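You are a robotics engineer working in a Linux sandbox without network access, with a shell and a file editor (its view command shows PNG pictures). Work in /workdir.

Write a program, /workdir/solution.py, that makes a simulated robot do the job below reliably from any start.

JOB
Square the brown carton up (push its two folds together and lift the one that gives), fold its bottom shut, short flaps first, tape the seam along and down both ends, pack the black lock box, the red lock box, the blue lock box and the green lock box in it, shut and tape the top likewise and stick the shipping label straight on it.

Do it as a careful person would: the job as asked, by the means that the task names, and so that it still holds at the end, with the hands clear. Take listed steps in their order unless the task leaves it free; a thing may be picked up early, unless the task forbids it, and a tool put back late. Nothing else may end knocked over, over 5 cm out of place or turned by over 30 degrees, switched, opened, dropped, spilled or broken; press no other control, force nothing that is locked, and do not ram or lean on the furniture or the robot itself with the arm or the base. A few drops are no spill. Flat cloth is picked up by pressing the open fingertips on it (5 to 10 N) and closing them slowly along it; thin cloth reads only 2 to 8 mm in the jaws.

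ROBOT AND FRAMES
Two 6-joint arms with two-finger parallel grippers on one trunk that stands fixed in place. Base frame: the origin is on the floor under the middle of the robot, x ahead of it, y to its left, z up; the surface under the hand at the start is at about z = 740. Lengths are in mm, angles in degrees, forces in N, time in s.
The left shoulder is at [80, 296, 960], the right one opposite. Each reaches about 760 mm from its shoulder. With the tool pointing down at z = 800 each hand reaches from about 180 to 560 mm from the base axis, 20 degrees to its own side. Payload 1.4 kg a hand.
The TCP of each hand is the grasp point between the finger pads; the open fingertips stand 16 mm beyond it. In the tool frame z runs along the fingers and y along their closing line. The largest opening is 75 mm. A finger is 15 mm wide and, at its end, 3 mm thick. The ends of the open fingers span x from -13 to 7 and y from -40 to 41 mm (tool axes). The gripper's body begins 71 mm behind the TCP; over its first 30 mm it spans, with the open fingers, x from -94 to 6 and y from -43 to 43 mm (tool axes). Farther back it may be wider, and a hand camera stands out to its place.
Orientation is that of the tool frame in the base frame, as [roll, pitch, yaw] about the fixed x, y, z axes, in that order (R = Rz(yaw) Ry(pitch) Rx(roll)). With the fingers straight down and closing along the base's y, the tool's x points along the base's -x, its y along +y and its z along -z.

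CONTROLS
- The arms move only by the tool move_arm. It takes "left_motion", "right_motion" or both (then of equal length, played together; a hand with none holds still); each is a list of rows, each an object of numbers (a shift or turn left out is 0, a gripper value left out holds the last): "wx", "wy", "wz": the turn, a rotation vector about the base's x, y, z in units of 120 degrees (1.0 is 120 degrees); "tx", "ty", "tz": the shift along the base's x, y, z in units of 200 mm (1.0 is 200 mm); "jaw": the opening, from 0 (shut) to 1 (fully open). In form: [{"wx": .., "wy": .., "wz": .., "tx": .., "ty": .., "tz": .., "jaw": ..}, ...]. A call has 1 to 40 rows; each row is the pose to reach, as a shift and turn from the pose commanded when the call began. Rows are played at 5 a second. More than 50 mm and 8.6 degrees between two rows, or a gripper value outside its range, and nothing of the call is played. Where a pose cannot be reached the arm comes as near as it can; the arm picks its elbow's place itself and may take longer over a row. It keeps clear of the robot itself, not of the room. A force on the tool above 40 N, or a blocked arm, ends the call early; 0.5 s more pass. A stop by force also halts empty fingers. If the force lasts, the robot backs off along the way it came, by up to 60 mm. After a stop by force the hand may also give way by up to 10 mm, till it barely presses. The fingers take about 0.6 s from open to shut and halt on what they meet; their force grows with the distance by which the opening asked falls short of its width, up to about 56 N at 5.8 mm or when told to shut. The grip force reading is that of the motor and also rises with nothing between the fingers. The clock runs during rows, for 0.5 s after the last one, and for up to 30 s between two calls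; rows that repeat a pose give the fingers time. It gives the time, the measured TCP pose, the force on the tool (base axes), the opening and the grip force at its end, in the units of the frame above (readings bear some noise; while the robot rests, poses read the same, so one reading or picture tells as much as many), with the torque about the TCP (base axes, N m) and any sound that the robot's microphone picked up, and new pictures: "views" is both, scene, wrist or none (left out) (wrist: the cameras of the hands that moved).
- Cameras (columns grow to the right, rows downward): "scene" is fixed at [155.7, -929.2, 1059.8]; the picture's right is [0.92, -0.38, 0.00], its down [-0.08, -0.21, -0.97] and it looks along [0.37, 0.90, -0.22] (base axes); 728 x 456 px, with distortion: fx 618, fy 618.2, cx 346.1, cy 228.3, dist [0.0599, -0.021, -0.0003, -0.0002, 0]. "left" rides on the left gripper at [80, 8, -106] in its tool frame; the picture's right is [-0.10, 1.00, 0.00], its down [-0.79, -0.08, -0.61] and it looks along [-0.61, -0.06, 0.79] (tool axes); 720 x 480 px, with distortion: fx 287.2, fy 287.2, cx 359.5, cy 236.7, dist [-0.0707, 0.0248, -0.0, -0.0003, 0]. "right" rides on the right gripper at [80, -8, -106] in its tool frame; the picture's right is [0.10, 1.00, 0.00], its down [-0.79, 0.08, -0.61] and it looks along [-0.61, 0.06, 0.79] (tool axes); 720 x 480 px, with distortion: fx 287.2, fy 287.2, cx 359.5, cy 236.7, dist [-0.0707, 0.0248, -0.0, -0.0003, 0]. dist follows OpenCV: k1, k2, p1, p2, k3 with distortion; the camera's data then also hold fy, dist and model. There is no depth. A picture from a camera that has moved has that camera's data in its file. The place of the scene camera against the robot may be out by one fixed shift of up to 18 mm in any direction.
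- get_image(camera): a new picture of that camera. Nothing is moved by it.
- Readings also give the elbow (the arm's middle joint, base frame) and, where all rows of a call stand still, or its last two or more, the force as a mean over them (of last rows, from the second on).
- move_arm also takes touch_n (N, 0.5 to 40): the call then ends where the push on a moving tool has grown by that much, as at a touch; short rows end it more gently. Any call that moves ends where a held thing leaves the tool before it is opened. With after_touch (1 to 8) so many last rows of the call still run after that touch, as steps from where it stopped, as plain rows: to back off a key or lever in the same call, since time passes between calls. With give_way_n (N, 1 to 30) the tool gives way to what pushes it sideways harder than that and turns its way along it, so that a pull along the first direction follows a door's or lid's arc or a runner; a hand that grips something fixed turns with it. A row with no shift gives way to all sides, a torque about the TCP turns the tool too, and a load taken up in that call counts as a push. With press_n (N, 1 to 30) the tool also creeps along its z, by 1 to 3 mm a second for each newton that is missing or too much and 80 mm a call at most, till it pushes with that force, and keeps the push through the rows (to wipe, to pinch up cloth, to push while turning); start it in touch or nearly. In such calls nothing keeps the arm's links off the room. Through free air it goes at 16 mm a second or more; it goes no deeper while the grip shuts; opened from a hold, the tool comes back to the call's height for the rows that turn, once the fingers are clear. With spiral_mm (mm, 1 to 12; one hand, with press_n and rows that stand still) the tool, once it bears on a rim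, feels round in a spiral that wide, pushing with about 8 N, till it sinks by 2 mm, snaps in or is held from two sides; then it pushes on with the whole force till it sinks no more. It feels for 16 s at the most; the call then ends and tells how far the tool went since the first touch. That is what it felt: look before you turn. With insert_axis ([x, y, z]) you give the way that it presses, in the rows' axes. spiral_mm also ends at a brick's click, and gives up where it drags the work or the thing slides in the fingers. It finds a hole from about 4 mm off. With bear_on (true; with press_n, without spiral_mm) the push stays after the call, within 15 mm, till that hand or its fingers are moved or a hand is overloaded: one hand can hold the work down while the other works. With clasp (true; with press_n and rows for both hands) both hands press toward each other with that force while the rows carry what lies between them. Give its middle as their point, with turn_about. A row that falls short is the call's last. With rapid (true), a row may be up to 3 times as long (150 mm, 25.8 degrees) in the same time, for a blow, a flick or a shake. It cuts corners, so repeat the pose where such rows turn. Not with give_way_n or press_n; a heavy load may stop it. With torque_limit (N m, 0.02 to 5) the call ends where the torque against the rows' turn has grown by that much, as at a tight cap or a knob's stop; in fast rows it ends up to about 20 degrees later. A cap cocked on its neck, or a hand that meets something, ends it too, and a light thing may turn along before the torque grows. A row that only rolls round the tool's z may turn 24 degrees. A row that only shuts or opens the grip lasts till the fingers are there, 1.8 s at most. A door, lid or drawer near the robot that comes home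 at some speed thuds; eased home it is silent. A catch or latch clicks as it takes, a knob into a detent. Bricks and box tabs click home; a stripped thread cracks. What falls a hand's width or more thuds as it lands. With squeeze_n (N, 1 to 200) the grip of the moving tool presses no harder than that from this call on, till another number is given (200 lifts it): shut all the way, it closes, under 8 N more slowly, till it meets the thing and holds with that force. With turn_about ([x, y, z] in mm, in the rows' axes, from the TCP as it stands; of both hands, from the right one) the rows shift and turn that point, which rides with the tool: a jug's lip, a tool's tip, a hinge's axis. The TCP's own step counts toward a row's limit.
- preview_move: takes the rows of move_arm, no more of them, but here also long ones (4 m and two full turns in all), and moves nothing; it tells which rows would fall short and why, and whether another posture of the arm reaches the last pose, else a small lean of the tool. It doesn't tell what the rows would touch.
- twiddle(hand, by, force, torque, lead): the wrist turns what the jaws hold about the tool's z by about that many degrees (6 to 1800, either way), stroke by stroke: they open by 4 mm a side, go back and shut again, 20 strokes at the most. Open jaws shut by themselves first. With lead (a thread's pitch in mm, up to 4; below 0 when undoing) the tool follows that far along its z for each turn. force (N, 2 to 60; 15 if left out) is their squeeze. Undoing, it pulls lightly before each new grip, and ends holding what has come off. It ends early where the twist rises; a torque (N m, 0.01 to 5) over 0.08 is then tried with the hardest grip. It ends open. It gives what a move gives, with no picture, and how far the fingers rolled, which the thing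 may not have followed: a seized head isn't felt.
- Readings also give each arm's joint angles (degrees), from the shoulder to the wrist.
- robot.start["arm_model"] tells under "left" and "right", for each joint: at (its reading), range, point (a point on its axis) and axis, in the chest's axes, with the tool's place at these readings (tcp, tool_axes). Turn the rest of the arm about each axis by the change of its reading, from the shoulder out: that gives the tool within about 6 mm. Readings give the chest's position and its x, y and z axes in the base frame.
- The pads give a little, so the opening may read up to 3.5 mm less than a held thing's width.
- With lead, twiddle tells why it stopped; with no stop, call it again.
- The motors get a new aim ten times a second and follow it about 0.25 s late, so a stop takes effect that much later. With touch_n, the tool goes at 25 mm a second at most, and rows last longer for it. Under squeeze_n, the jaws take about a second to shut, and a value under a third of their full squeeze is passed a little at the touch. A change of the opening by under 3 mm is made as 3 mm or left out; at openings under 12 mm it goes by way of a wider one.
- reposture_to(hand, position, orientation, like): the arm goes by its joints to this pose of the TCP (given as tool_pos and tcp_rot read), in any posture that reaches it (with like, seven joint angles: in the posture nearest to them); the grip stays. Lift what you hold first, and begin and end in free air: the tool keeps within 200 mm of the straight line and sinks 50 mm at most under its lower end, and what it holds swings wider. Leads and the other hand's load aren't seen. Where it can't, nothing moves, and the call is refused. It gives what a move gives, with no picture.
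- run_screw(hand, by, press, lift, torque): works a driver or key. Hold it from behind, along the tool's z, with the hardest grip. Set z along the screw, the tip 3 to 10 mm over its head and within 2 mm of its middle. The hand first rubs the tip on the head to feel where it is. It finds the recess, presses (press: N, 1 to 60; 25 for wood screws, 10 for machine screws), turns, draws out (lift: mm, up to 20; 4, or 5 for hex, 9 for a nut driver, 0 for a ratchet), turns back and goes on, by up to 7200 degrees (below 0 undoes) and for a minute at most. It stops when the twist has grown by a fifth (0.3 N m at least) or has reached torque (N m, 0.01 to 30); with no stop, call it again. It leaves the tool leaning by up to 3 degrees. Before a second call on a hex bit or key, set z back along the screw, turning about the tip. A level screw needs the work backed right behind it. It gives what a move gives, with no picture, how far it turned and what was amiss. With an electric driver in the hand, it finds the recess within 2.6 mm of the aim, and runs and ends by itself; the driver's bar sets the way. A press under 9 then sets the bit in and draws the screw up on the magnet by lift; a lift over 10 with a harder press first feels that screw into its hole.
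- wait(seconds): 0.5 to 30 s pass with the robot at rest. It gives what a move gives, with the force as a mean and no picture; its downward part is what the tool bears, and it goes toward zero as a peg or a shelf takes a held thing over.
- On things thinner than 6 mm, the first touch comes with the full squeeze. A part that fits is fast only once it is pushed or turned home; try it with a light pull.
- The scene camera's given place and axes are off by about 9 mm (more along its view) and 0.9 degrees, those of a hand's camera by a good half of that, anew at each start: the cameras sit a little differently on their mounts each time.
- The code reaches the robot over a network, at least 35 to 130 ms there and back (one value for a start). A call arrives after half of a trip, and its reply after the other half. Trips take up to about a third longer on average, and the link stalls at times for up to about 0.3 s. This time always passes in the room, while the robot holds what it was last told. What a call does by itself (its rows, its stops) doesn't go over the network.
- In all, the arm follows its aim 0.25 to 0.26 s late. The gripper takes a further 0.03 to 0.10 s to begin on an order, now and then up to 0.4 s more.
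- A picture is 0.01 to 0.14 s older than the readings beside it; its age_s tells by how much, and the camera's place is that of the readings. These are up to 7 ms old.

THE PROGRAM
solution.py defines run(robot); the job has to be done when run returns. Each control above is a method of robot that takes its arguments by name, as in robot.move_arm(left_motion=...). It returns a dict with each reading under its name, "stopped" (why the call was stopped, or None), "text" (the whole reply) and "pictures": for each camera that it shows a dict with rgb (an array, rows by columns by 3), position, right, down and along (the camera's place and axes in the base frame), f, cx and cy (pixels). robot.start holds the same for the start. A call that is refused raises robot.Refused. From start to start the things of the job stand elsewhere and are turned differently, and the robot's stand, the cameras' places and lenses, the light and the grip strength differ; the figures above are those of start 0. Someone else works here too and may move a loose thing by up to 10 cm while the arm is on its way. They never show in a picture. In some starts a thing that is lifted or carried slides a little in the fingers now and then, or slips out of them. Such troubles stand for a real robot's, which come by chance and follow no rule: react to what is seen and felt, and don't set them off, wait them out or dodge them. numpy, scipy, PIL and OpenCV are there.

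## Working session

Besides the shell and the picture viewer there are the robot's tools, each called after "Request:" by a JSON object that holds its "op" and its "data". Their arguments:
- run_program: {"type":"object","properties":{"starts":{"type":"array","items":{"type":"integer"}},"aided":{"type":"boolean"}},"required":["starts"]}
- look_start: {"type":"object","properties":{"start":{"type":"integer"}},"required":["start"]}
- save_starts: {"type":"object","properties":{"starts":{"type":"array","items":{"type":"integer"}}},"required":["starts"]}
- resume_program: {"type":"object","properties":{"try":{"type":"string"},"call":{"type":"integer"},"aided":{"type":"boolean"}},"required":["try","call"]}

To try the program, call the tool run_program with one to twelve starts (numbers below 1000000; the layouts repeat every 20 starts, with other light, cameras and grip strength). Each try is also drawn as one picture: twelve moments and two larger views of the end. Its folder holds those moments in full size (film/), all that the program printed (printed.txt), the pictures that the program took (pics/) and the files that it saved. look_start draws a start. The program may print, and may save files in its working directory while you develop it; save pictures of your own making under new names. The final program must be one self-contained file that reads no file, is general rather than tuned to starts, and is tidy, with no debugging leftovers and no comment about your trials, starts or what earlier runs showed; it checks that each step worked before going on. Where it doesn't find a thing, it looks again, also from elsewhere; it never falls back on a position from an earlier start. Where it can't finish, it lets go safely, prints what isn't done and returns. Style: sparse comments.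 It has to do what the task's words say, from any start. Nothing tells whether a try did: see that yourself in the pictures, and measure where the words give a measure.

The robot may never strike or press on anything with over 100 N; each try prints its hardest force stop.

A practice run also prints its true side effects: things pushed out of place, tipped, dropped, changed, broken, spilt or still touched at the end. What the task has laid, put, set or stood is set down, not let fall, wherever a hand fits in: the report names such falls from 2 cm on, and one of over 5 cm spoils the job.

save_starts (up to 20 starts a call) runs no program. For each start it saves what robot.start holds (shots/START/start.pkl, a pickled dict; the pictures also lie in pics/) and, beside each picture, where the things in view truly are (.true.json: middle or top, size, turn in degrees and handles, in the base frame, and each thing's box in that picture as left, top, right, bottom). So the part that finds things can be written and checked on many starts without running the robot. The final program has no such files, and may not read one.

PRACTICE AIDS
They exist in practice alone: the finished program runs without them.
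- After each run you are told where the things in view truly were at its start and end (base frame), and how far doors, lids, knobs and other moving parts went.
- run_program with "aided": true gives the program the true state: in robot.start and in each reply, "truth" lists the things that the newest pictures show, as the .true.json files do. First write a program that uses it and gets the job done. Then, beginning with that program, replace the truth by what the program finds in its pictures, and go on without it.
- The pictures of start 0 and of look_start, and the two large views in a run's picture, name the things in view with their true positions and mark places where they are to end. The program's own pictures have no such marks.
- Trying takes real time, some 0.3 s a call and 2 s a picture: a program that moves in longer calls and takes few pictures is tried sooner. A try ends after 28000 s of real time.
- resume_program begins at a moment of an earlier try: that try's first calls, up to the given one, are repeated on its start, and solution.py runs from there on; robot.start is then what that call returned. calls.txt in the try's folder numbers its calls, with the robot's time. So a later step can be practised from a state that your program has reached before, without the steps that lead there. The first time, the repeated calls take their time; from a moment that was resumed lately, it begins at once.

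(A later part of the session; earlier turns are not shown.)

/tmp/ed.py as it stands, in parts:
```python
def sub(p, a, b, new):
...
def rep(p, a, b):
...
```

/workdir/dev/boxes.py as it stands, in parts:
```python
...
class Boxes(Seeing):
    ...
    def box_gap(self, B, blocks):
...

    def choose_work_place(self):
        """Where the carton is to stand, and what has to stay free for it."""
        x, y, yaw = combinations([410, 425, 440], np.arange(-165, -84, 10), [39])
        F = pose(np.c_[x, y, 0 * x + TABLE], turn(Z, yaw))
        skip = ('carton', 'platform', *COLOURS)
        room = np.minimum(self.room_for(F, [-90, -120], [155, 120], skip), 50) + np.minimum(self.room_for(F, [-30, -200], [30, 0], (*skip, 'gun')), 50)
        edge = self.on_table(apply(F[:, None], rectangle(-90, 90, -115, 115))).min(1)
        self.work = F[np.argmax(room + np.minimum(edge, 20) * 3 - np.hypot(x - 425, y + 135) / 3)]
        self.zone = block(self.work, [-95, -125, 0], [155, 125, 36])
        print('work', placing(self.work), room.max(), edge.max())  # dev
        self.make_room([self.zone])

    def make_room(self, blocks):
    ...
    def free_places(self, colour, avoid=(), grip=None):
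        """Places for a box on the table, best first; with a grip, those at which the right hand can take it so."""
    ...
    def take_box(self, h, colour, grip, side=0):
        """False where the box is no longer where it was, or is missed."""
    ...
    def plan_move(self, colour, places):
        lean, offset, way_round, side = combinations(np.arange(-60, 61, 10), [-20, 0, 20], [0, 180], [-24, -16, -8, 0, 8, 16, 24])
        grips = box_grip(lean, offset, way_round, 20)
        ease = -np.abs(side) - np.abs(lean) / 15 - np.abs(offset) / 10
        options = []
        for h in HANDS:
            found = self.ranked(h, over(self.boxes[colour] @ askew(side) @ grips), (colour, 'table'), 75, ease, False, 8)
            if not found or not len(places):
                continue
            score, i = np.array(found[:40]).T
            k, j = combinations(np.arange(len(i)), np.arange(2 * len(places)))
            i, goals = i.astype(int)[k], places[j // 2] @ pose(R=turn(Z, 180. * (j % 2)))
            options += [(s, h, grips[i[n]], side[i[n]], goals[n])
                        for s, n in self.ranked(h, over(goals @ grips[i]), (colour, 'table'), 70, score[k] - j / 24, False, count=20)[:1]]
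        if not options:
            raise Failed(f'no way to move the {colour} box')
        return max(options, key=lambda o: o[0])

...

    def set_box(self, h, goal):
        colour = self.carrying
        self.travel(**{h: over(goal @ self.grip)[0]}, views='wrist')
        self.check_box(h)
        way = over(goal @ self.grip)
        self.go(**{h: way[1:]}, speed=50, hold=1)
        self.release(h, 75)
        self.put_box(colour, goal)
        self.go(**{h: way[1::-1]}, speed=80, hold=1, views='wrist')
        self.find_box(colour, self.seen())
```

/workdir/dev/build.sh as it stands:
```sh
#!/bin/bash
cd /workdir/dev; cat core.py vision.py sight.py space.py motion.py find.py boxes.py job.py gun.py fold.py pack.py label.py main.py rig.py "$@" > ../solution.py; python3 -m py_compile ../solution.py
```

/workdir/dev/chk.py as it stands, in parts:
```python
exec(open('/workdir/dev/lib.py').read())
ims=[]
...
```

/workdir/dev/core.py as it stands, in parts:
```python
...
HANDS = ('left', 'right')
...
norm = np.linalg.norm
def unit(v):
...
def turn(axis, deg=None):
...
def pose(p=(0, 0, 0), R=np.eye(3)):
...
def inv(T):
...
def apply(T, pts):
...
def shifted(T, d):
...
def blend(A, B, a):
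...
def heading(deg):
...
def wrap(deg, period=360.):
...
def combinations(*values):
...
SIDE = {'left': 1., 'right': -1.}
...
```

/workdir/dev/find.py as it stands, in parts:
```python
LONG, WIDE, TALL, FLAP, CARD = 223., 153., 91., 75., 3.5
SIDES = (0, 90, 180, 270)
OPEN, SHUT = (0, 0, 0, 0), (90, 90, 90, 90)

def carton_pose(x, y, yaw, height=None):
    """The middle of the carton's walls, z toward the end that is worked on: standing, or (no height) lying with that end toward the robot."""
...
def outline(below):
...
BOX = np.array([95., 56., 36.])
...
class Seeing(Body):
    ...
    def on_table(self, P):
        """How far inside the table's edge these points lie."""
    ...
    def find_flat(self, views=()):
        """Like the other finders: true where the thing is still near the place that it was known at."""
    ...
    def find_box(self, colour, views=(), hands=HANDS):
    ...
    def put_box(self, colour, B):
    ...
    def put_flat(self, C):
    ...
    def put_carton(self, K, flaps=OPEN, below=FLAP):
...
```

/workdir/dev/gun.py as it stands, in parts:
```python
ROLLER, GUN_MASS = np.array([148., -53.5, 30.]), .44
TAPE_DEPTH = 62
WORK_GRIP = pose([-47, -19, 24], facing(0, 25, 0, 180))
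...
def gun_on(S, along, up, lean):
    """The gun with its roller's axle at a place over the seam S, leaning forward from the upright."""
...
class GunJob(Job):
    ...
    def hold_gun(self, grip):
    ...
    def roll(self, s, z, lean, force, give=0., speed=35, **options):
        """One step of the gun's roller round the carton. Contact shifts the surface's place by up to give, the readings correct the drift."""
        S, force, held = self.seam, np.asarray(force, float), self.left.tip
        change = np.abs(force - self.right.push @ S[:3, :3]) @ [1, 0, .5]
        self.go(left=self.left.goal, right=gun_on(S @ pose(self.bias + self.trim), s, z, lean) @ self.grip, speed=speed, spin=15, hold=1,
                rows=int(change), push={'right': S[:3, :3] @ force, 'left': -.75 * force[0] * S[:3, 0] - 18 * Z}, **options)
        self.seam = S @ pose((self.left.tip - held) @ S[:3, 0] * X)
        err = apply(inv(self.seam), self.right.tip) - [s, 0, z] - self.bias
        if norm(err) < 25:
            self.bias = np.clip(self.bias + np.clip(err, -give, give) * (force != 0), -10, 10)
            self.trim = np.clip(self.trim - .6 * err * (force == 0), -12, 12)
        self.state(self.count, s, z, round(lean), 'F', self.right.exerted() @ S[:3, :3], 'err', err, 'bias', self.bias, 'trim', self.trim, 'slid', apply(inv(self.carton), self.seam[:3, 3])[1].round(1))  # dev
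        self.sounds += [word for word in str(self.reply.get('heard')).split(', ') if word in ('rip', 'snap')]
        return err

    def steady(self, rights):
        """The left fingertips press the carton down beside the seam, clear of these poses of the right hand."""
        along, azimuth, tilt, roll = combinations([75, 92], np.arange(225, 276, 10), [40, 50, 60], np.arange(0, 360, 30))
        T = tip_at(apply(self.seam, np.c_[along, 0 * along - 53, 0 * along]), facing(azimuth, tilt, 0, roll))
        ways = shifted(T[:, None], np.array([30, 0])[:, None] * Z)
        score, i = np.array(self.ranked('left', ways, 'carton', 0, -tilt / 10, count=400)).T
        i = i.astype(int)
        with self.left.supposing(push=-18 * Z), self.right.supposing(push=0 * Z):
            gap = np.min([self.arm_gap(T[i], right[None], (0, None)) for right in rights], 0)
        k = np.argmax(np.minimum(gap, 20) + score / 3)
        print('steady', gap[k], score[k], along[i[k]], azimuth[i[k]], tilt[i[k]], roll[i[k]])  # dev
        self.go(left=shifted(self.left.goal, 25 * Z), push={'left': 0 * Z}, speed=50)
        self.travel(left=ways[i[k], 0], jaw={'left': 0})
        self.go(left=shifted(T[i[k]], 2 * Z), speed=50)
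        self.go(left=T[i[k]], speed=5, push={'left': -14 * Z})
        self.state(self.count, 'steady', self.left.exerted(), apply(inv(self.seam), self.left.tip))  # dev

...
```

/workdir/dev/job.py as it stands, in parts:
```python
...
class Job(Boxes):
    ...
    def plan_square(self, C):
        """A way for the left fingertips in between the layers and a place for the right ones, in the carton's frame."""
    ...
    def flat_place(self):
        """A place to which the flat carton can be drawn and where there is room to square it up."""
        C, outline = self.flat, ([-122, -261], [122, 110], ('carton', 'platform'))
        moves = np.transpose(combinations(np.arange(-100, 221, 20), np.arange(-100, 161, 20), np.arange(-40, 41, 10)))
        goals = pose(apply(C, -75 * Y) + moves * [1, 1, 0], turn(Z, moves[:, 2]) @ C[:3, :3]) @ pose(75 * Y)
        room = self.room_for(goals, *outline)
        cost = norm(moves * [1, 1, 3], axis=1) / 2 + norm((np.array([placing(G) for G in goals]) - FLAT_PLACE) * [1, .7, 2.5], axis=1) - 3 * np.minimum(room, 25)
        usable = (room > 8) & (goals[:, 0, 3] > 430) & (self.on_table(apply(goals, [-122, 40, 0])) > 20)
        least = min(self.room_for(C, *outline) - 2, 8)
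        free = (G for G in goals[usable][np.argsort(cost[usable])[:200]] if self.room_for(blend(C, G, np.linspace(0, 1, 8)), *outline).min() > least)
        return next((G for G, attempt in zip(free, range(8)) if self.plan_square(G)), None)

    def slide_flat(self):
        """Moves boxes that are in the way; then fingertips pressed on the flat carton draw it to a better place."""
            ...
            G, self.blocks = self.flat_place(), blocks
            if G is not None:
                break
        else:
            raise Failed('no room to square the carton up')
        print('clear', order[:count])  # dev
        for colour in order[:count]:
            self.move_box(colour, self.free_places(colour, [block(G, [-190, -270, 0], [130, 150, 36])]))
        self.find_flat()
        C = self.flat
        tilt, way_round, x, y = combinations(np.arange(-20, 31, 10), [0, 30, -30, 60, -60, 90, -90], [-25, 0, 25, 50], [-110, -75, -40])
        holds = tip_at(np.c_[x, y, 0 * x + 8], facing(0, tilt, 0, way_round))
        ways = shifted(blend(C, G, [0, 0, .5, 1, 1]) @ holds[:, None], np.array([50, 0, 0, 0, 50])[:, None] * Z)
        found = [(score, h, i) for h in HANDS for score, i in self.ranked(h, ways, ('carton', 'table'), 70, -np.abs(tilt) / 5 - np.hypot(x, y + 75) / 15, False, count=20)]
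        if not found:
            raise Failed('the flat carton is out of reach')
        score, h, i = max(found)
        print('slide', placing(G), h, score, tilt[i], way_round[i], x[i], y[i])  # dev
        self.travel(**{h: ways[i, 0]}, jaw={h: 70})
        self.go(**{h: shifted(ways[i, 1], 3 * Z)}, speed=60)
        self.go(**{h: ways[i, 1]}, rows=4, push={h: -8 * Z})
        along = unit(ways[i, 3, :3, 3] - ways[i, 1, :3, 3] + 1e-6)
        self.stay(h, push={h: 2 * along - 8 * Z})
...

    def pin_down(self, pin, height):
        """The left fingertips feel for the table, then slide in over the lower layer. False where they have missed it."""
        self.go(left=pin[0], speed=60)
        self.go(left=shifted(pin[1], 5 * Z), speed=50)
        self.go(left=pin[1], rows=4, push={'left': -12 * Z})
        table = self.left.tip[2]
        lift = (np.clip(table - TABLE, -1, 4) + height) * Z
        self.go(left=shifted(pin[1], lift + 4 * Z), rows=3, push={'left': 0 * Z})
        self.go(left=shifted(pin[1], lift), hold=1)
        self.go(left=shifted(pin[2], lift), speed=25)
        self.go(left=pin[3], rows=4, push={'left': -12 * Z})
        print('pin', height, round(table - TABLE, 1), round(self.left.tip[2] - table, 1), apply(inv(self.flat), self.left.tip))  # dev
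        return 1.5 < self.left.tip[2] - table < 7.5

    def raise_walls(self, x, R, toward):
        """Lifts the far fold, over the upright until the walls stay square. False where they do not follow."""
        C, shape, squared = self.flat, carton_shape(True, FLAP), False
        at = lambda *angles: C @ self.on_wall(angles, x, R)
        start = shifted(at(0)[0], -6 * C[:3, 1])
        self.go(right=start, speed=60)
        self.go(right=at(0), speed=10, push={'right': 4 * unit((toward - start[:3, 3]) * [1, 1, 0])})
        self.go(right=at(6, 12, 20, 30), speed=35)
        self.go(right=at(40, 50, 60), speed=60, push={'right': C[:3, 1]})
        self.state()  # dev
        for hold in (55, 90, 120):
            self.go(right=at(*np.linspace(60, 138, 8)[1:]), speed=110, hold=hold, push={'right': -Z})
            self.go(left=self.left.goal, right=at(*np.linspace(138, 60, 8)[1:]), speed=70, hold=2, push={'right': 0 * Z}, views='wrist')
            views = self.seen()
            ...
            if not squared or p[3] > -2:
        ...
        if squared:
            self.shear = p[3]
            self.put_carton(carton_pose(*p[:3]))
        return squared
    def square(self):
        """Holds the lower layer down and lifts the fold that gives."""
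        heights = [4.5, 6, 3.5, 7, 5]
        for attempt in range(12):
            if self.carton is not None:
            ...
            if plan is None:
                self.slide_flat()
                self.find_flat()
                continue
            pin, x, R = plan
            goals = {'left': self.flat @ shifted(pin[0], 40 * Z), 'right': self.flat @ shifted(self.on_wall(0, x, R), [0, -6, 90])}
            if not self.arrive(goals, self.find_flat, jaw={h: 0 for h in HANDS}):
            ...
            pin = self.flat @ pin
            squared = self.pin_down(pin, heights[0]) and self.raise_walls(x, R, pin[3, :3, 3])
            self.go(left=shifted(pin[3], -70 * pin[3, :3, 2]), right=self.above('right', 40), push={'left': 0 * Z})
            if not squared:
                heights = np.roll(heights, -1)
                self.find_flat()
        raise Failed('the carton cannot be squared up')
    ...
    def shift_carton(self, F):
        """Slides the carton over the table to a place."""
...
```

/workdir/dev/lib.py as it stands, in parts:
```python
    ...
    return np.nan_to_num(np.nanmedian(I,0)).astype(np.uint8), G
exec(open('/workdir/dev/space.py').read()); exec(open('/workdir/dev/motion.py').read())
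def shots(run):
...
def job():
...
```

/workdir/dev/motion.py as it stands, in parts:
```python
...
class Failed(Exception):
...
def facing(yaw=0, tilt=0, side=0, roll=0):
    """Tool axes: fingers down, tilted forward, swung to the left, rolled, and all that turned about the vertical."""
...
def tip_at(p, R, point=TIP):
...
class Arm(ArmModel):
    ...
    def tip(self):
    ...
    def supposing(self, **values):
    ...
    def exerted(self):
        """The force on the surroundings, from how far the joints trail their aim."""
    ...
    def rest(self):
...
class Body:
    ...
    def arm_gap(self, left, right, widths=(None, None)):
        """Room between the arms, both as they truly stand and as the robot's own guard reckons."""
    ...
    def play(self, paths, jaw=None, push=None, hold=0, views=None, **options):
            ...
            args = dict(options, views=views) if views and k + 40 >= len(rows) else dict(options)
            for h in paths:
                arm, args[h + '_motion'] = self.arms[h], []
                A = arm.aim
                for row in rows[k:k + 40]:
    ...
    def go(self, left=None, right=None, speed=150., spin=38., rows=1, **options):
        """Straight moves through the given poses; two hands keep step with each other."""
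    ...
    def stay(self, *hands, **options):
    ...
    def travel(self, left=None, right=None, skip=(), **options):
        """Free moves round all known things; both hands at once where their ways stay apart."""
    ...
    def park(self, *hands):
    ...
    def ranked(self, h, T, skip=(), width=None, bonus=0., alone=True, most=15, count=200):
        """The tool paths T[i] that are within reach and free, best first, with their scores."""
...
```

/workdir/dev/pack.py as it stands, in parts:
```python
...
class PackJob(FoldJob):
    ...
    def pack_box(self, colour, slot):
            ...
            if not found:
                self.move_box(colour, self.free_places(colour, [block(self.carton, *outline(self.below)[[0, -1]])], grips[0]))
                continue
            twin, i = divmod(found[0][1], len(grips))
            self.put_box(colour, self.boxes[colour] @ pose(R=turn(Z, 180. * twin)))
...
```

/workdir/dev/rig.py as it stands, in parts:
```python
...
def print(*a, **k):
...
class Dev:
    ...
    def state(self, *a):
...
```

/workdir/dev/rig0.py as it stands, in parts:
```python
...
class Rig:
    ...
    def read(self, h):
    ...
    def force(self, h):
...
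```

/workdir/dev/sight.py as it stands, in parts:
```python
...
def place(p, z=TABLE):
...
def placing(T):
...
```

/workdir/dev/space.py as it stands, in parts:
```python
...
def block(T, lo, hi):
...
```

```bash
cd /workdir/dev; cat > /tmp/t_steady.py <<'EOF'
exec(open('/workdir/dev/lib.py').read())
g=job()
for W in ((425,-135,39),(410,-165,39),(440,-95,39),(445,-120,48),(410,-150,30),(450,-160,30),(400,-110,50)):
  g.put_carton(carton_pose(*W, TALL/2+FLAP), SHUT); g.seam = g.carton @ pose((TALL / 2 + 2) * Z, turn(Z, 90))
  g.hold_gun(WORK_GRIP)
  rights=gun_on(g.seam @ pose(-4.5*Z), [60, 108, 134, 125, 128], [12, 17, 5, -62, -62], [30, 42, 45, 47, 31]) @ g.grip
  for spread in (0,36):
    along, azimuth, tilt, roll = combinations([60,72,84], np.arange(0, 51, 10), [30,40, 50, 60,70], [0,180] if spread else np.arange(0,360,30))
    aside=0*along-(55 if spread else 53)
    T = tip_at(apply(g.seam, np.c_[along, aside, 0 * along]), facing(azimuth+W[2]+180, tilt, 0, roll))
    ways = shifted(T[:, None], np.array([30, 0])[:, None] * Z)
    r=g.ranked('left', ways, 'carton', spread, -tilt / 10, count=400)
    if not r: print(W,spread,'none'); continue
    score, i = np.array(r).T; i=i.astype(int)
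    with g.left.supposing(push=-18 * Z), g.right.supposing(push=0 * Z):
        gap = np.min([g.arm_gap(T[i], right[None], (spread, 22)) for right in rights], 0)
    print(W,spread,[(round(gap[k]),round(score[k]),*map(int,(along[i[k]],azimuth[i[k]],tilt[i[k]],roll[i[k]]))) for k in np.argsort(-np.minimum(gap,20)-score/3)[:4]])
EOF
timeout 250 python3 /tmp/t_steady.py
```

```text
(425, -135, 39) 0 [(21, 10, 72, 30, 50, 180), (24, 10, 84, 30, 50, 210), (21, 10, 84, 30, 50, 240), (21, 10, 72, 30, 50, 210)]
(425, -135, 39) 36 [(21, 8, 72, 30, 70, 0), (20, 8, 60, 30, 70, 0), (19, 8, 72, 30, 70, 180), (19, 9, 72, 30, 60, 180)]
(410, -165, 39) 0 [(25, 10, 84, 50, 50, 330), (24, 10, 84, 50, 50, 300), (21, 10, 72, 30, 50, 330), (23, 10, 84, 30, 50, 330)]
(410, -165, 39) 36 [(21, 8, 72, 30, 70, 0), (20, 8, 60, 30, 70, 0), (19, 9, 72, 30, 60, 180), (18, 10, 72, 30, 50, 180)]
(440, -95, 39) 0 [(18, 5, 60, 30, 70, 210), (20, 1, 72, 30, 70, 240), (20, -1, 60, 30, 70, 240), (16, 6, 72, 30, 70, 210)]
(440, -95, 39) 36 [(13, 8, 84, 30, 70, 180), (12, 8, 84, 40, 70, 180), (12, 8, 72, 30, 70, 180), (12, 8, 60, 30, 70, 180)]
(445, -120, 48) 0 [(24, 11, 84, 50, 40, 300), (25, 11, 84, 40, 40, 300), (23, 11, 72, 50, 40, 300), (20, 11, 72, 40, 40, 330)]
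(445, -120, 48) 36 [(20, 10, 72, 20, 50, 180), (21, 9, 60, 20, 60, 0), (21, 9, 72, 20, 60, 180), (21, 9, 72, 20, 60, 0)]
(410, -150, 30) 0 [(20, -5, 84, 30, 70, 180), (7, 9, 84, 40, 60, 180), (7, 8, 84, 40, 70, 180), (9, -2, 60, 30, 60, 180)]
(410, -150, 30) 36 [(8, 9, 84, 40, 60, 180), (11, -4, 60, 30, 60, 180), (7, 8, 84, 40, 70, 180), (8, -1, 72, 30, 60, 180)]
(450, -160, 30) 0 [(17, 6, 60, 40, 70, 210), (17, 2, 84, 40, 70, 240), (10, 8, 72, 40, 70, 210), (7, 8, 84, 40, 70, 210)]
(450, -160, 30) 36 [(11, -3, 84, 50, 60, 180), (1, 8, 84, 40, 70, 180), (-1, 8, 60, 40, 70, 180), (-1, 8, 72, 40, 70, 180)]
(400, -110, 50) 0 [(22, 12, 72, 30, 30, 300), (22, 12, 72, 30, 30, 270), (21, 12, 60, 30, 30, 300), (24, 12, 84, 20, 30, 270)]
(400, -110, 50) 36 [(20, 10, 60, 10, 40, 180), (22, 10, 72, 10, 50, 180), (20, 10, 72, 20, 50, 180), (23, 10, 60, 10, 50, 180)]
```

```bash
cd /workdir; for f in runs/07[0-7]_start*/out.txt; do grep -H "MOVED" $f | grep -v "wall\|flap" | cut -c6-120; done | awk '{print}' | grep -v "brown carton" | head -40; echo; grep -h -i "someone\|moved by\|disturb" runs/0[67]*/printed.txt runs/0[67]*/*.json 2>/dev/null | head -5; ls runs/077_start184 | grep -v "^c[0-9]"
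```

```text
074_start100/out.txt:   MOVED 185 black lock box [-39. -27.   0.] 0 0
074_start100/out.txt:   MOVED 213 red lock box [-31. -29.   0.] 1 0
074_start100/out.txt:   MOVED 237 blue lock box [ 3.  0. -9.] -1 0
074_start100/out.txt:   MOVED 261 green lock box [  2.   2. -15.] -1 0
074_start142/out.txt:   MOVED 204 black lock box [-34. -29.   0.] 1 0
074_start142/out.txt:   MOVED 231 red lock box [-31. -30.   0.] 1 0
074_start142/out.txt:   MOVED 242 black lock box [55. 17. 29.] 30 14
074_start142/out.txt:   MOVED 242 red lock box [87. 62. 29.] 31 14
074_start142/out.txt:   MOVED 246 black lock box [  3.  12. -29.] 1 0
074_start142/out.txt:   MOVED 246 red lock box [  5.  14. -29.] 1 0
074_start142/out.txt:   MOVED 248 black lock box [-12.   7.  13.] -6 6
074_start142/out.txt:   MOVED 248 red lock box [-16.  -3.  13.] -5 6
074_start142/out.txt:   MOVED 249 black lock box [-103.  -16.   -6.] -47 90
074_start142/out.txt:   MOVED 249 red lock box [-171.  -78.   -6.] -52 90
074_start142/out.txt:   MOVED 252 blue lock box [ -8. -12.   0.] 7 0
074_start142/out.txt:   MOVED 270 blue lock box [13. 20. 10.] 17 90
074_start142/out.txt:   MOVED 271 blue lock box [ 11. -20.   0.] 19 90
074_start163/out.txt:   MOVED 30 black lock box [-2. 15.  0.] 5 0
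074_start184/out.txt:   MOVED 174 black lock box [-40. -44.   0.] 0 0
074_start184/out.txt:   MOVED 176 black lock box [-17.  -8.   0.] -9 0
074_start184/out.txt:   MOVED 203 black lock box [-35. -28.   0.] -1 0
074_start184/out.txt:   MOVED 230 red lock box [-32. -31.   0.] 2 0
074_start184/out.txt:   MOVED 253 blue lock box [  5.   4. -15.] -1 0
074_start184/out.txt:   MOVED 278 green lock box [  4.   3. -13.] 0 0
074_start184/out.txt:   MOVED 308 red lock box [8. 5. 0.] 2 0
074_start184/out.txt:   MOVED 308 green lock box [6. 7. 0.] 2 0
074_start206/out.txt:   MOVED 261 black lock box [-36. -29.   0.] 7 0
074_start206/out.txt:   MOVED 289 red lock box [-30. -32.   0.] 0 0
074_start206/out.txt:   MOVED 314 black lock box [-49.  83.   0.] 8 0
074_start206/out.txt:   MOVED 314 red lock box [-39.  81.   0.] -3 0
074_start206/out.txt:   MOVED 317 blue lock box [  4.   1. -44.] -3 0
074_start206/out.txt:   MOVED 352 black lock box [-20.  18.   0.] 0 0
074_start206/out.txt:   MOVED 352 red lock box [-19.  18.   0.] 0 0
074_start206/out.txt:   MOVED 352 blue lock box [-19.  18.   0.] 1 0
074_start206/out.txt:   MOVED 352 green lock box [-20.  18.   0.] 0 0
074_start206/out.txt:   MOVED 353 black lock box [-9.  9.  0.] 0 0
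074_start206/out.txt:   MOVED 353 red lock box [-8.  9.  0.] 1 0
074_start206/out.txt:   MOVED 353 blue lock box [-9.  9.  0.] 0 0
074_start206/out.txt:   MOVED 353 green lock box [-8. 10.  0.] 0 0
074_start206/out.txt:   MOVED 372 black lock box [-8.  8.  0.] 0 0

calls.txt
film
film.png
log2.pkl
out.txt
pics
printed.txt
shots.pkl
solution.py
```

```bash
cd /workdir/dev; cat sight.py
```

```text
class Plan(View):
    """What most pictures show on one level, as seen from straight above."""

    def __init__(self, views, z, step=2.):
        self.grid, self.step = level_grid(z, step, (-80, -800), (900, 520)), step
        weights = np.zeros((5,) + self.grid.shape[:2], np.float32)
        tones = np.zeros(weights.shape + (3,), np.int16)
        for view in views:
            tone, seen = view.sample(self.grid, view.tone)
            steep = seen / ((self.grid - view.T[:3, 3]) ** 2).sum(-1) * (view.T[2, 3] - z)
            i, j = np.nonzero(steep > weights.min(0))
            slot = weights[:, i, j].argmin(0)
            weights[slot, i, j], tones[slot, i, j] = steep[i, j], tone[i, j]
        tones = np.where(weights[..., None] > 0, tones, np.take_along_axis(tones, weights.argmax(0)[None, ..., None], 0))
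        self.tone, self.free = np.sort(tones, 0)[2], (weights.max(0) > 0).astype(np.uint8)

    def project(self, P):
        return (P[..., :2] - self.grid[0, 0, :2]) / [self.step, -self.step]

    def sight(self, P):
        return 0 * P - 1e4 * Z, np.full(P.shape[:-1], self.step)


def ramp(x, zero, one):
    return np.clip((x - zero) / (one - zero), 0, 1)


def like_card(t):
    return ramp(t[..., 0] - t[..., 1], .18, .36) * ramp(np.abs(t[..., 0] + .62 * t[..., 1]), .2, .1)


def like_paper(t):
    return ramp(np.hypot(t[..., 0], t[..., 1] + .05), .3, .12)


def like_tape(t):
    return ramp(t[..., 0] - t[..., 1], 0, .3)


def like_blue(t):
    return ramp(t[..., 1] - t[..., 0], .12, .32) * ramp(t[..., 1], -.02, .06)


def like_table(t):
    return ramp(t[..., 0], -.04, -.09) * ramp(t[..., 0], -.4, -.3) * ramp(t[..., 1], .06, 0)


def contrast(inner, outer):
    return np.sqrt(((inner - outer) ** 2) @ np.array([3, 3, 1], np.float32))


class Shape:
    """A thing as convex faces that follow from some values (first x, y, yaw), each face with the colour to be expected on it."""

    def __init__(self, faces, likes, step, doubt=(30, 30, 20)):
        self.faces = faces if callable(faces) else lambda p: apply(place(p), np.array(faces))
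        self.likes, self.step, self.doubt = likes, step, np.array(doubt, float)

    def likeness(self, face, inner, outer):
        like = lambda t: np.choose(np.minimum(face, len(self.likes) - 1), [f(t) for f in self.likes])
        return like(inner) * (inner[..., 2] > outer[..., 2] if self.likes[0] is like_paper else 1 - .7 * like(outer))

    def rims(self, view, faces, spacing):
        """Points on the outlines in view: each one's face, its weights of the corners, and the way out across the line of sight."""
        count, corners = faces.shape[:2]
        edges = np.roll(faces, -1, 1) - faces
        parts = np.maximum(norm(edges, axis=-1) / spacing + .5, 1).astype(int).ravel()
        first = np.repeat(np.arange(len(parts)), parts)
        share = np.concatenate([(np.arange(n) + .5) / n for n in parts])[:, None]
        face, eye = first // corners, np.eye(count * corners)
        W = eye[first] * (1 - share) + eye[face * corners + (first + 1) % corners] * share
        P = W @ faces.reshape(-1, 3)
        ray = unit(view.sight(P)[0])
        out = unit(np.cross(edges.reshape(-1, 3)[first], ray) + 1e-9)
        lean = (out * (P - faces.mean(1)[face])).sum(1)
        out *= np.sign(lean)[:, None]
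        P = P + 3 * out
        normals = unit(np.cross(edges[:, 0], edges[:, corners // 4]))
        back = (P @ normals.T - (faces[:, 0] * normals).sum(1)) / (ray @ normals.T + 1e-9)
        Q = P[:, None] - back[..., None] * ray[:, None]
        within = ((Q[:, :, None] - faces) * np.cross(normals[:, None], edges)).sum(-1).min(-1) > 0
        kind = np.minimum(np.arange(count), len(self.likes) - 1)
        keep = ~(within & (back > np.where(kind[face, None] == kind, -20, 8))).any(1) & (np.abs(lean) > 2)
        return face[keep], W[keep], out[keep]

    def search(self, views, guess, span, turns, count=1):
        """The best places and yaws on a grid round a guess."""
        shifts = np.transpose(combinations(*[np.arange(-(s // self.step), s // self.step + 1) * self.step for s in np.broadcast_to(span, 2)], [0.]))
        scores = np.zeros((len(turns), len(shifts)))
        for row, angle in zip(scores, turns):
            faces = self.faces(guess + angle * (np.arange(len(guess)) == 2))
            for view in views:
                face, W, out = self.rims(view, faces, 4 * self.step)
                P = W @ faces.reshape(-1, 3)
                for k in range(0, len(shifts) if len(P) else 0, 4000):
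                    (inner, a), (outer, b) = [view.tones(P + s * self.step * out + shifts[k:k + 4000, None]) for s in (-.8, .8)]
                    row[k:k + 4000] += (self.likeness(face, inner, outer) * np.tanh(2 * contrast(inner, outer)) * (a & b)).mean(1)
        found = []
        for n in range(count):
            i, j = np.unravel_index(scores.argmax(), scores.shape)
            found.append(guess + np.r_[shifts[j, :2], turns[i], np.zeros(len(guess) - 3)])
            scores[:, norm(shifts - shifts[j], axis=1) < 35] = -1
        return found

    def fit(self, views, guess):
        """Draws the outlines onto the edges in the pictures. Gives the values, the share of the outline in view that was met, and the length met."""
        p, spacing = np.array(guess, float), min(self.step, 8)
        across = np.linspace(-1, 1, 33)[:, None]
        for reach in np.geomspace(1.3 * self.step, 2, 5):
            faces, rows = self.faces(p), []
            for view in views:
                face, W, out = self.rims(view, faces, spacing)
                if not len(face):
                    continue
                P = W @ faces.reshape(-1, 3)
                pixel = view.sight(P)[1]
                t, half = (reach + pixel) * across, np.maximum(pixel, reach / 14)
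                (deep, _), (inner, a), (outer, b), (beyond, _) = [view.tones(P + (t + s * half)[..., None] * out) for s in (-2.2, -1, 1, 2.2)]
                edge = contrast(inner, outer) * self.likeness(face, deep, beyond)
                peak = np.argmax(np.sqrt(edge) * (1 - .5 * across ** 2), 0), np.arange(len(P))
                crest = np.maximum(edge - .7 * edge[peak], 0) * (np.abs(t - t[peak]) < 2 * half)
                target = (P * out).sum(1) + (crest * t).sum(0) / (crest.sum(0) + 1e-9)
                strength = ramp(edge[peak], .04, .3) * (peak[0] % 32 > 0)
                rows.append([x[(a & b)[10:23].all(0)] for x in (W, out, target, strength, .4 + .6 * pixel)])
            if sum(len(r[0]) for r in rows) < 6:
                return p, 0., 0.
            W, out, target, strength, noise = map(np.concatenate, zip(*rows))
            miss = lambda p: (W @ self.faces(p).reshape(-1, 3) * out).sum(1) - target
            J = np.array([miss(p + d) - miss(p - d) for d in .5 * np.eye(len(p))]).T
            for width in reach / np.array([1, 2, 3, 5]):
                r = miss(p)
                w = strength / (noise + width / 3) ** 2 / (1 + (r / (noise + width)) ** 2) ** 2 / 2
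                p = p - np.linalg.solve(J.T * w @ J + np.diag(self.doubt ** -2), J.T @ (w * r) + (p - guess) / self.doubt ** 2)
        met = ramp(strength, 0, .4) * ramp(np.abs(miss(p)) / noise, 4, 2)
        return p, met.mean(), met.sum() * spacing

    def spot(self, views, guess, least, span=120, turns=np.arange(-48, 49, 6), right=lambda p: True):
        """The values that fit best, near a guess or else within a span of it; None where too little of the outline is met."""
        guess = np.array(guess, float)
        fits = [self.fit(views, guess)]
        if fits[0][1] < (1 + least[0]) / 2 or fits[0][2] < least[1] or not right(fits[0][0]):
            fits += [self.fit(views, p) for p in self.search(views, guess, span, turns, 4)]
        fits = [f for f in fits if right(f[0])]
        self.fits = fits  # dev
        fits = [f for f in fits if f[1] > least[0] and f[2] > least[1]]
        return max(fits, key=lambda f: f[1] * f[2])[0] if fits else None

    def stays(self, views, known):
        """Whether pictures from close by agree with the known values."""
        p, share, length = Shape(self.faces, self.likes, self.step, np.r_[4, 4, 2, self.doubt[3:] / 6]).fit(views, known)
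        self.fits = [(p, share, length)]  # dev
        print('   stays', (p - known)[:3], round(share, 2), round(length))  # dev
        return share > .6 and length > 250 and norm((p - known)[:3] * [1, 1, 2]) < 9

    def carried(self, views, F, doubt, slips):
        """The true pose of a thing in the hand that should be at F and may have slipped by one of the given amounts."""
        local = self.faces(np.zeros(3)) - TABLE * Z
        moved = lambda p: F @ pose(p[:3], turn(p[3:]))
        free = Shape(lambda p: apply(moved(p), local), self.likes, self.step, doubt)
        p, share, length = max((free.fit(views, np.array(slip, float)) for slip in slips), key=lambda f: f[1] * f[2])
        return moved(p), share, length


def place(p, z=TABLE):
    return pose([p[0], p[1], z], turn(Z, p[2]))


def placing(T):
    return np.array([T[0, 3], T[1, 3], bearing(T[:3, 0])])


def rectangle(x0, x1, y0, y1, z=0.):
    return np.array([[x0, y0, z], [x1, y0, z], [x1, y1, z], [x0, y1, z]], float)


def ring(corners, parts=4):
    return np.linspace(corners, np.roll(corners, -1, 0), parts, endpoint=False, axis=1).reshape(-1, 3)


def circle(x, y, z, radius):
    return np.array([[x, y, z] + radius * heading(a) for a in np.arange(16) * 22.5])


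BOX_TOP = Shape([rectangle(-43, 43, -23.3, 23.3, 36)], [like_paper], 5)
PACKED_TOP = Shape([rectangle(-43, 43, -23.3, 23.3, 36 + FLOOR)], [like_paper], 5)
LABEL_TOP = Shape([rectangle(-38, 38, -57, 57, 75)], [like_paper], 6)
STUCK_LABEL = Shape([rectangle(-38, 38, -57, 57, 95)], [like_paper], 6)
HELD_LABEL = Shape([[[-38, *a], [38, *a], [38, *b], [-38, *b]] for a, b in (((-15, 0), (18, -1)), ((18, -1), (50, -6)), ((50, -6), (97, -17)))], [like_paper], 6)
FLAT_CARTON = Shape([rectangle(-119, 119, -40, 109, 9), rectangle(-122, 122, -261, -40, 11)], [like_card], 12)
GUN = Shape([circle(35, 7, 54, 55.3), circle(35, 7, 54, 37.2), ring(rectangle(-154, -24, -29, -10, 46))] +
            [ring(rectangle(-154, -24, 15, 46, y)[:, [0, 2, 1]]) for y in (-29, -10)], [like_tape, like_blue, like_blue], 8)
LEAFLET = Shape([[[-210, -98, 2], [210, -98, 2], [210, 52, 262], [-210, 52, 262]]], [like_paper], 18)
BOX_TONES = {'black': (0, 0), 'red': (.75, -.05), 'blue': (-.33, .45), 'green': (-.45, -.27)}


def box_colour(views, B):
    border = apply(B, ring(rectangle(-45.5, 45.5, -26, 26, 36), 10))[None]
    tones = np.concatenate([t[m] for t, m in (v.tones(border) for v in views)] + [np.zeros((1, 3))])
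    return min(BOX_TONES, key=lambda c: np.median(norm(tones[:, :2] - BOX_TONES[c], axis=1)))


def table_outline(plan):
    mask = cv2.morphologyEx(((like_table(plan.tone / 1000) > .5) & (plan.free > 0)).astype(np.uint8), cv2.MORPH_OPEN, np.ones((9, 9)))
    count, parts, stats, _ = cv2.connectedComponentsWithStats(mask)
    large = np.isin(parts, 1 + np.flatnonzero(stats[1:, cv2.CC_STAT_AREA] > 4000))
    return cv2.convexHull(plan.grid[large][:, :2].astype(np.float32))
```

```bash
cd /workdir; for f in runs/0[5-7]*_start*/out.txt; do grep -A6 "^pin" $f | grep "^pin\|^walls" | sed -E 's/([0-9]\.[0-9][0-9])[0-9]{3,}/\1/g; s/ +/ /g' | awk -v f=${f:5:12} '{printf "%s | ", substr($0,1,70)} END {if (NR) print f}'; done | cut -c1-260 | tail -40
```

```text
pin 4.5 2.3 [7.3 5.2 3.2] [-115.4 37.7 5.4] | walls [427.2 -91.6 -20.4 0.7 -2.2 -1.8 -10.8 0. ] 0.91 1685.60 91.9 | 074_start100
pin 4.5 3.7 [6. 5. 2.8] [-114.2 38.8 6.5] | walls [478. -19.2 7.3 0.9 -1.3 -1.9 -9. -4.7] 0.86 1794.42 91.9 | 074_start121
pin 4.5 3.3 [ 0.9 -0.7 -0.2] [-125.1 43.1 3. ] | pin 6.0 3.1 [5.4 5. 2.7] [-116.1 42.4 5.8] | walls [ 450.7 -129.2 18.3 -0.5 0. 0.7 -14.4 -0.6] 0.82 1180.83 89.8 | 074_start142
pin 4.5 1.8 [3.6 3.8 2.8] [-115.6 66.5 4.6] | walls [455.1 -9.2 -0.5 1. -1.7 -2.8 -8.4 -0.7] 0.91 1411.80 91.9 | 074_start163
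pin 4.5 2.4 [4.7 5. 3.1] [-115.1 91.2 5.4] | walls [442.6 -58.3 1.3 0.3 0. -4.4 -3.8 0. ] 0.86 1479.57 92.0 | 074_start184
pin 4.5 3.6 [5.1 4.3 2.8] [-115.5 40. 6.4] | walls [432.2 -75.7 -11.9 1.5 -1.3 -1. -8.4 -1.8] 0.92 1747.49 91.9 | 074_start206
pin 4.5 1.3 2.2 [-116.5 39.1 3.5] | walls [426.9 -91.1 -20.4 0.9 -0.9 -1.8 -11.7 -2.2] 0.88 1623.38 91.9 | 077_start100
pin 4.5 3.4 2.0 [-114.8 38.8 5.4] | walls [472.6 -18.8 8.4 1.8 -3. -0.9 -8. -5.6] 0.87 1782.67 92.0 | 077_start121
pin 4.5 3.2 3.0 [-114.9 67.8 6.2] | walls [457.1 -94.8 -8.4 0.6 -2.8 -3.2 -8.6 1. ] 0.87 1323.15 91.8 | 077_start142
pin 4.5 2.0 3.0 [-115.6 67.8 5. ] | walls [453.7 -8.5 -0.7 1.3 -0.8 -1.3 -5.8 -1.9] 0.93 1799.08 91.9 | 077_start163
pin 4.5 3.9 2.8 [-117. 36.3 6.7] | walls [460.5 -61.7 5.6 0.8 0. -1.8 -11.2 -0.5] 0.89 1603.15 91.9 | 077_start184
pin 4.5 3.6 7.1 [-114.3 36.2 10.6] | walls [453.9 -67.3 0.8 24.7 0. 1.9 -23.6 0. ] 0.36 640.59 2.0 | pin 6.0 3.6 8.2 [-112.6 37.2 11.8] | pin 3.5 3.7 2.2 [-114.8 40. 5.9] | walls [454.8 -77.4 -2.4 0.1 -1.4 -1.3 -8.4 -2.3] 0.90 1728.55 90.8 | 077_start206
```

```bash
cd /workdir; grep -H "MOVED" runs/077_start*/out.txt | sed -E 's/ +/ /g; s/runs.077_start//; s/.out.txt//' | grep -v "wall\|flap" | cut -c1-100 | head -30; sed -n 1,12p runs/077_start184/printed.txt | cut -c1-300; tail -5 runs/077_start184/calls.txt | cut -c1-200
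```

```text
100: MOVED 39 brown carton [-63. -84. 129.] 59 91
100: MOVED 40 brown carton [ 6. -5. -8.] 0 91
100: MOVED 131 brown carton [21. -4. 1.] 7 90
100: MOVED 133 brown carton [49. 5. 5.] 17 90
100: MOVED 134 brown carton [75. 91. 34.] 48 94
100: MOVED 138 brown carton [ 15. -30. -38.] -17 90
121: MOVED 39 brown carton [-113. -102. 132.] 30 91
121: MOVED 40 brown carton [ 4. -2. -8.] 0 91
121: MOVED 80 brown carton [12. 8. 0.] 3 90
121: MOVED 138 brown carton [73. -8. 0.] 20 90
142: MOVED 26 blue lock box [17. 3. 0.] 4 0
142: MOVED 29 brown carton [69. -4. 0.] -8 0
142: MOVED 42 black lock box [ 2. 17. 0.] 11 0
163: MOVED 30 black lock box [-2. 15. 0.] 4 0
163: MOVED 39 brown carton [ -82. -159. 132.] 40 91
163: MOVED 40 brown carton [ 8. -6. -13.] -1 90
163: MOVED 135 brown carton [38. -5. 1.] 12 90
163: MOVED 136 brown carton [57. 11. 4.] 19 90
163: MOVED 137 brown carton [10. 4. 1.] 4 90
163: MOVED 139 brown carton [41. 82. 29.] 39 92
163: MOVED 142 brown carton [ 7. -36. -34.] -17 90
184: MOVED 28 brown carton [146. 21. 0.] 11 0
184: MOVED 49 brown carton [-121. -108. 125.] 32 90
184: MOVED 153 brown carton [-8. 9. -1.] 0 90
184: MOVED 164 brown carton [48. 37. 83.] 0 168
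184: MOVED 165 brown carton [ 46. 21. -49.] -5 180
184: MOVED 174 brown carton [ 24. 25. -102.] -3 88
184: MOVED 175 brown carton [ 5. -3. -7.] 0 88
184: MOVED 193 brown carton [-9. -2. 0.] 2 90
184: MOVED 193 black lock box [-39. -31. 0.] 1 0
236 615.6 s move_arm
237 616.8 s move_arm
238 618.7 s move_arm
239 622.0 s move_arm
240 628.7 s move_arm
```

```bash
cd /workdir/dev; cat > /tmp/e1.py <<'EOF'
from ed import *
rep('motion.py', """                for h in paths:
                    self.arms[h].rest()
""", """                for h in HANDS if self.reply['stopped'] else paths:
                    self.arms[h].rest()
""")

# gun
rep('gun.py', """        change = np.abs(force - self.right.push @ S[:3, :3]) @ [1, 0, .5]
""", """        change = np.abs(force - self.right.push @ S[:3, :3]) @ [1, 0, .5]
        counter = np.array([-.7 * force[0], -apply(inv(S), held)[1] / 130 * abs(force[0]), -20])
""")
rep('gun.py', "'left': -.75 * force[0] * S[:3, 0] - 18 * Z}", "'left': S[:3, :3] @ counter}")
rep('gun.py', "* (force != 0), -10, 10)", "* (force != 0), -14, 14)")
sub('gun.py', '        """The left fingertips press the carton down beside', "        k = np.argmax(np.minimum(gap, 20)", '''        """The left fingertips, spread so that it cannot spin, press the carton down beside the seam, clear of these poses of the right hand."""
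        along, azimuth, tilt, roll = combinations([60, 72, 84], np.arange(90, 141, 10), [30, 40, 50, 60, 70], [0, 180])
        T = self.seam @ tip_at(np.c_[along, 0 * along - 55, 0 * along], facing(azimuth, tilt, 0, roll))
        ways = shifted(T[:, None], np.array([30, 0])[:, None] * Z)
        found = self.ranked('left', ways, 'carton', STEADY_WIDTH, -tilt / 6)
        if not found:
            raise Failed('the carton cannot be steadied')
        score, i = np.array(found).T
        i = i.astype(int)
        with self.left.supposing(push=-20 * Z), self.right.supposing(push=0 * Z):
            gap = np.min([self.arm_gap(T[i], right[None], (STEADY_WIDTH, None)) for right in rights], 0)
''')
rep('gun.py', "k = np.argmax(np.minimum(gap, 20) + score / 3)", "k = np.argmax(np.minimum(gap, 16) + score / 2)")
rep('gun.py', "jaw={'left': 0})\n        self.go(left=shifted(T[i[k]], 2 * Z)", "jaw={'left': STEADY_WIDTH})\n        self.go(left=shifted(T[i[k]], 2 * Z)")
rep('gun.py', "TAPE_DEPTH = 62", "TAPE_DEPTH, STEADY_WIDTH = 62, 36")

# find: the standing carton's yaw
rep('find.py', """        self.shear = p[3]
        self.put_carton(carton_pose(*p[:3], None if lying""", """        if not lying and abs(wrap(p[2] - WORK_YAW)) > 90:
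            p = np.r_[p[:2], p[2] + 180, p[3], np.roll(p[4:], 2)]
        self.shear = p[3]
        self.put_carton(carton_pose(*p[:3], None if lying""")
rep('find.py', "SIDES = (0, 90, 180, 270)\n", "SIDES, WORK_YAW = (0, 90, 180, 270), 39\n")
rep('boxes.py', "np.arange(-165, -84, 10), [39])", "np.arange(-165, -84, 10), [WORK_YAW])")

# boxes: drag
rep('boxes.py', """    def choose_work_place(self):""", '''    def drag(self, F, G, spots, width, skip):
        """Spread fingertips, pressed on a thing at one of these spots of its frame F, draw it to G. False where they cannot reach."""
        azimuth, tilt, k = combinations(np.arange(-120, 121, 20), np.arange(-20, 61, 10), np.arange(len(spots)))
        holds = inv(F) @ tip_at(apply(F, spots)[k], facing(azimuth, tilt))
        ways = shifted(blend(F, G, [0, 0, .5, 1, 1]) @ holds[:, None], np.array([50, 0, 0, 0, 50])[:, None] * Z)
        ease = -np.abs(tilt) / 5 - norm(spots - np.mean(spots, 0), axis=1)[k] / 15
        self.park(*HANDS)
        found = [(score, h, i) for h in HANDS for score, i in self.ranked(h, ways, (skip, 'table'), width, ease, False, 8, 20)]
        if not found:
            return False
        score, h, i = max(found)
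        print('drag', skip, placing(F), placing(G), h, score, azimuth[i], tilt[i], spots[k[i]])  # dev
        way, along = ways[i], unit(ways[i, 3, :3, 3] - ways[i, 1, :3, 3] + 1e-6)
        self.travel(**{h: way[0]}, jaw={h: width})
        self.go(**{h: shifted(way[1], 3 * Z)}, speed=60)
        self.go(**{h: way[1]}, rows=4, push={h: -8 * Z})
        self.stay(h, push={h: 2 * along - 8 * Z})
        self.go(**{h: way[2:4]}, speed=40, spin=15, hold=1)
        for pull in (3.5, 5, 6.5, 8):
            self.state(self.arms[h].lag, self.arms[h].exerted())  # dev
            if self.arms[h].lag @ along > 4:
                self.go(**{h: way[3]}, rows=3, push={h: pull * along - 8 * Z}, hold=1)
        self.stay(h, push={h: 0 * Z})
        self.go(**{h: way[4]})
        return True

    def choose_work_place(self):''')
sub('boxes.py', "        if not options:\n            raise Failed(f'no way to move the", "    def set_box(", '''        return max(options, key=lambda o: o[0], default=None)

    def pull_free(self, colour):
        """Draws a box that the fingers cannot take as it lies to where it has more room and is nearer."""
        B, others = self.boxes[colour], [b for name, b in self.blocks.items() if name not in ('table', colour)]
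        x, y, yaw = combinations(np.arange(-80, 81, 20), np.arange(-80, 81, 20), [-30, 0, 30])
        goals = pose(B[:3, 3] + np.c_[x, y, 0 * x], turn(Z, yaw) @ B[:3, :3])
        gaps = self.box_gap(np.array([blend(B, G, np.linspace(0, 1, 6)) for G in goals]), others)
        handy = np.min([np.abs(norm(goals[:, :2, 3] - [60, 300 * SIDE[h]], axis=1) - 380) for h in HANDS], 0)
        order = np.argsort(handy / 5 + norm([x, y, yaw], axis=0) / 10 - np.minimum(gaps[:, -1], 45))
        usable = (gaps.min(1) > min(gaps[0, 0], 5) - 1) & (self.on_table(goals[:, :3, 3]) > 60) & (np.hypot(x, y) > 0)
        for G in goals[order[usable[order]][:6]]:
            if self.drag(B, G, np.array([[x, 0, BOX[2]] for x in (-20, 0, 20)]), 36, colour):
                self.put_box(colour, G)
                self.find_box(colour)
                return True
        return False

    def move_box(self, colour, places):
        """Sets a box down at one of these places, the earlier the better. False where it cannot be done."""
        for attempt in range(5):
            self.park(*HANDS)
            plan = self.plan_move(colour, places)
            if plan is None:
                if not (len(places) and self.pull_free(colour)):
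                    break
                continue
            score, h, grip, side, goal = plan
            print('move', colour, h, score, side, placing(goal))  # dev
            if self.take_box(h, colour, grip, side):
                self.set_box(h, goal)
                return True
        return False

''')
rep('pack.py', """                self.move_box(colour, self.free_places(colour, [block(self.carton, *outline(self.below)[[0, -1]])], grips[0]))
                continue
""", """                if not self.move_box(colour, self.free_places(colour, [block(self.carton, *outline(self.below)[[0, -1]])], grips[0])):
                    break
                continue
""")

# job
sub('job.py', "        self.find_flat()\n        C = self.flat\n        tilt, way_round, x, y", "    def pin_down(", '''        self.find_flat()
        if not self.drag(self.flat, G, np.transpose(combinations([-25, 0, 25], [-110, -75, -40], [8])), 70, 'carton'):
            raise Failed('the flat carton is out of reach')
        self.put_flat(G)
        self.find_flat()

''')
rep('job.py', """                self.slide_flat()
                self.find_flat()
                continue
            pin, x, R = plan
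""", """                self.slide_flat()
                continue
            pin, x, R = plan
            self.make_room([block(self.flat, [-130, -115, 0], [155, 115, 36])])
""")
rep('job.py', "(goals[:, 0, 3] > 430)", "(goals[:, 0, 3] > 448)")
rep('job.py', "if self.plan_square(G)), None)", "if self.plan_square(G) and self.plan_square(shifted(G, -12 * X))), None)")
rep('job.py', "False where they have missed it.", "Gives how high they then rest.")
rep('job.py', "        return 1.5 < self.left.tip[2] - table < 7.5\n", "        return self.left.tip[2] - table\n")
rep('job.py', "        heights = [4.5, 6, 3.5, 7, 5]\n", "        height = 4.5\n")
rep('job.py', """            squared = self.pin_down(pin, heights[0]) and self.raise_walls(x, R, pin[3, :3, 3])
""", """            rise = self.pin_down(pin, height)
            squared = 1.3 < rise < 5.2 and self.raise_walls(x, R, pin[3, :3, 3])
""")
rep('job.py', "                heights = np.roll(heights, -1)\n", "                height = np.clip(height + (1.3 if rise < 1.3 else -1), 2.5, 7.5)\n")
EOF
PYTHONPATH=. python3 /tmp/e1.py; cat > /tmp/t_shift.py <<'EOF'
exec(open('/workdir/dev/lib.py').read())
import time
g=job(); g.work=place([425,-135,39]); g.boxes={}; g.state=lambda *a:0
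g.make_room=lambda *a:0
class Done(Exception): pass
def arrive(*a,**k): raise Done
g.arrive=arrive
import builtins
pr=builtins.print
for below in (FLAP,2):
  for r in (60,100):
    row=[]
    for a in range(0,360,45):
      s=''
      for yaw in (-25,0,25):
        p=np.array([425,-135,39])+r*heading(a)+[0,0,yaw]
        g.put_carton(carton_pose(*p,TALL/2+below),OPEN,below)
        builtins.print=lambda *a,**k:0
        try: g.shift_carton(g.work)
        except Done: s+='o'
        except Failed: s+='X'
        builtins.print=pr
      row.append(f'{a}:{s}')
    print(below,r,*row,flush=True)
EOF
timeout 550 python3 /tmp/t_shift.py
```

```text
(no output)
```

```bash
cd /workdir/dev; sed -i 's/^for below in (FLAP,2):/t0=time.time()\nfor below in (FLAP,2):/; s/        builtins.print=pr$/        builtins.print=pr; pr(a,yaw,s,time.time()-t0,flush=True)/' /tmp/t_shift.py; timeout 40 python3 /tmp/t_shift.py; echo rc $?; uptime; nproc; ps aux --sort=-%cpu | head -4 | cut -c1-150
```

```text
rc 1
 07:04:11 up 21:44,  0 users,  load average: 0.30, 0.14, 0.10
2
USER       PID %CPU %MEM    VSZ   RSS TTY      STAT START   TIME COMMAND
root     15290  0.3  0.0      0     0 ?        I    05:29   0:18 [kdamond.0]
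root         1  0.2  0.3  67164 15052 ?        S<Ll Jan01   3:21 /process_api --firecracker-init --addr 0.0.0.0:2024 --max-ws-buffer-size 32768 --bloc
```

```bash
cd /workdir/dev; cat > /tmp/t_shift.py <<'EOF'
exec(open('/workdir/dev/lib.py').read())
import time, builtins
pr=builtins.print
print=lambda *a,**k:0
g=job(); g.work=place([425,-135,39]); g.boxes={}; g.state=lambda *a:0; g.zone=0
g.make_room=lambda *a:0
class Done(Exception): pass
def arrive(*a,**k): raise Done
g.arrive=arrive
for below in (FLAP,2):
  for r in (60,100):
    row=[]
    for a in range(0,360,45):
      s=''
      for yaw in (-25,0,25):
        p=np.array([425,-135,39])+r*heading(a)+[0,0,yaw]
        g.put_carton(carton_pose(*p,TALL/2+below),OPEN,below)
        try: g.shift_carton(g.work)
        except Done: s+='o'
        except Failed: s+='X'
      row.append(f'{a}:{s}')
    pr(below,r,*row,flush=True)
EOF
timeout 550 python3 /tmp/t_shift.py
```

```text
75.0 60 0:ooX 45:ooX 90:XoX 135:Xoo 180:Xoo 225:XoX 270:ooX 315:ooX
75.0 100 0:oXX 45:ooX 90:XoX 135:Xoo 180:XoX 225:ooX 270:ooX 315:oXX
2 60 0:ooX 45:ooX 90:XoX 135:Xoo 180:Xoo 225:XoX 270:ooX 315:ooX
2 100 0:oXX 45:ooX 90:XoX 135:XoX 180:XoX 225:ooX 270:ooX 315:oXX
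```

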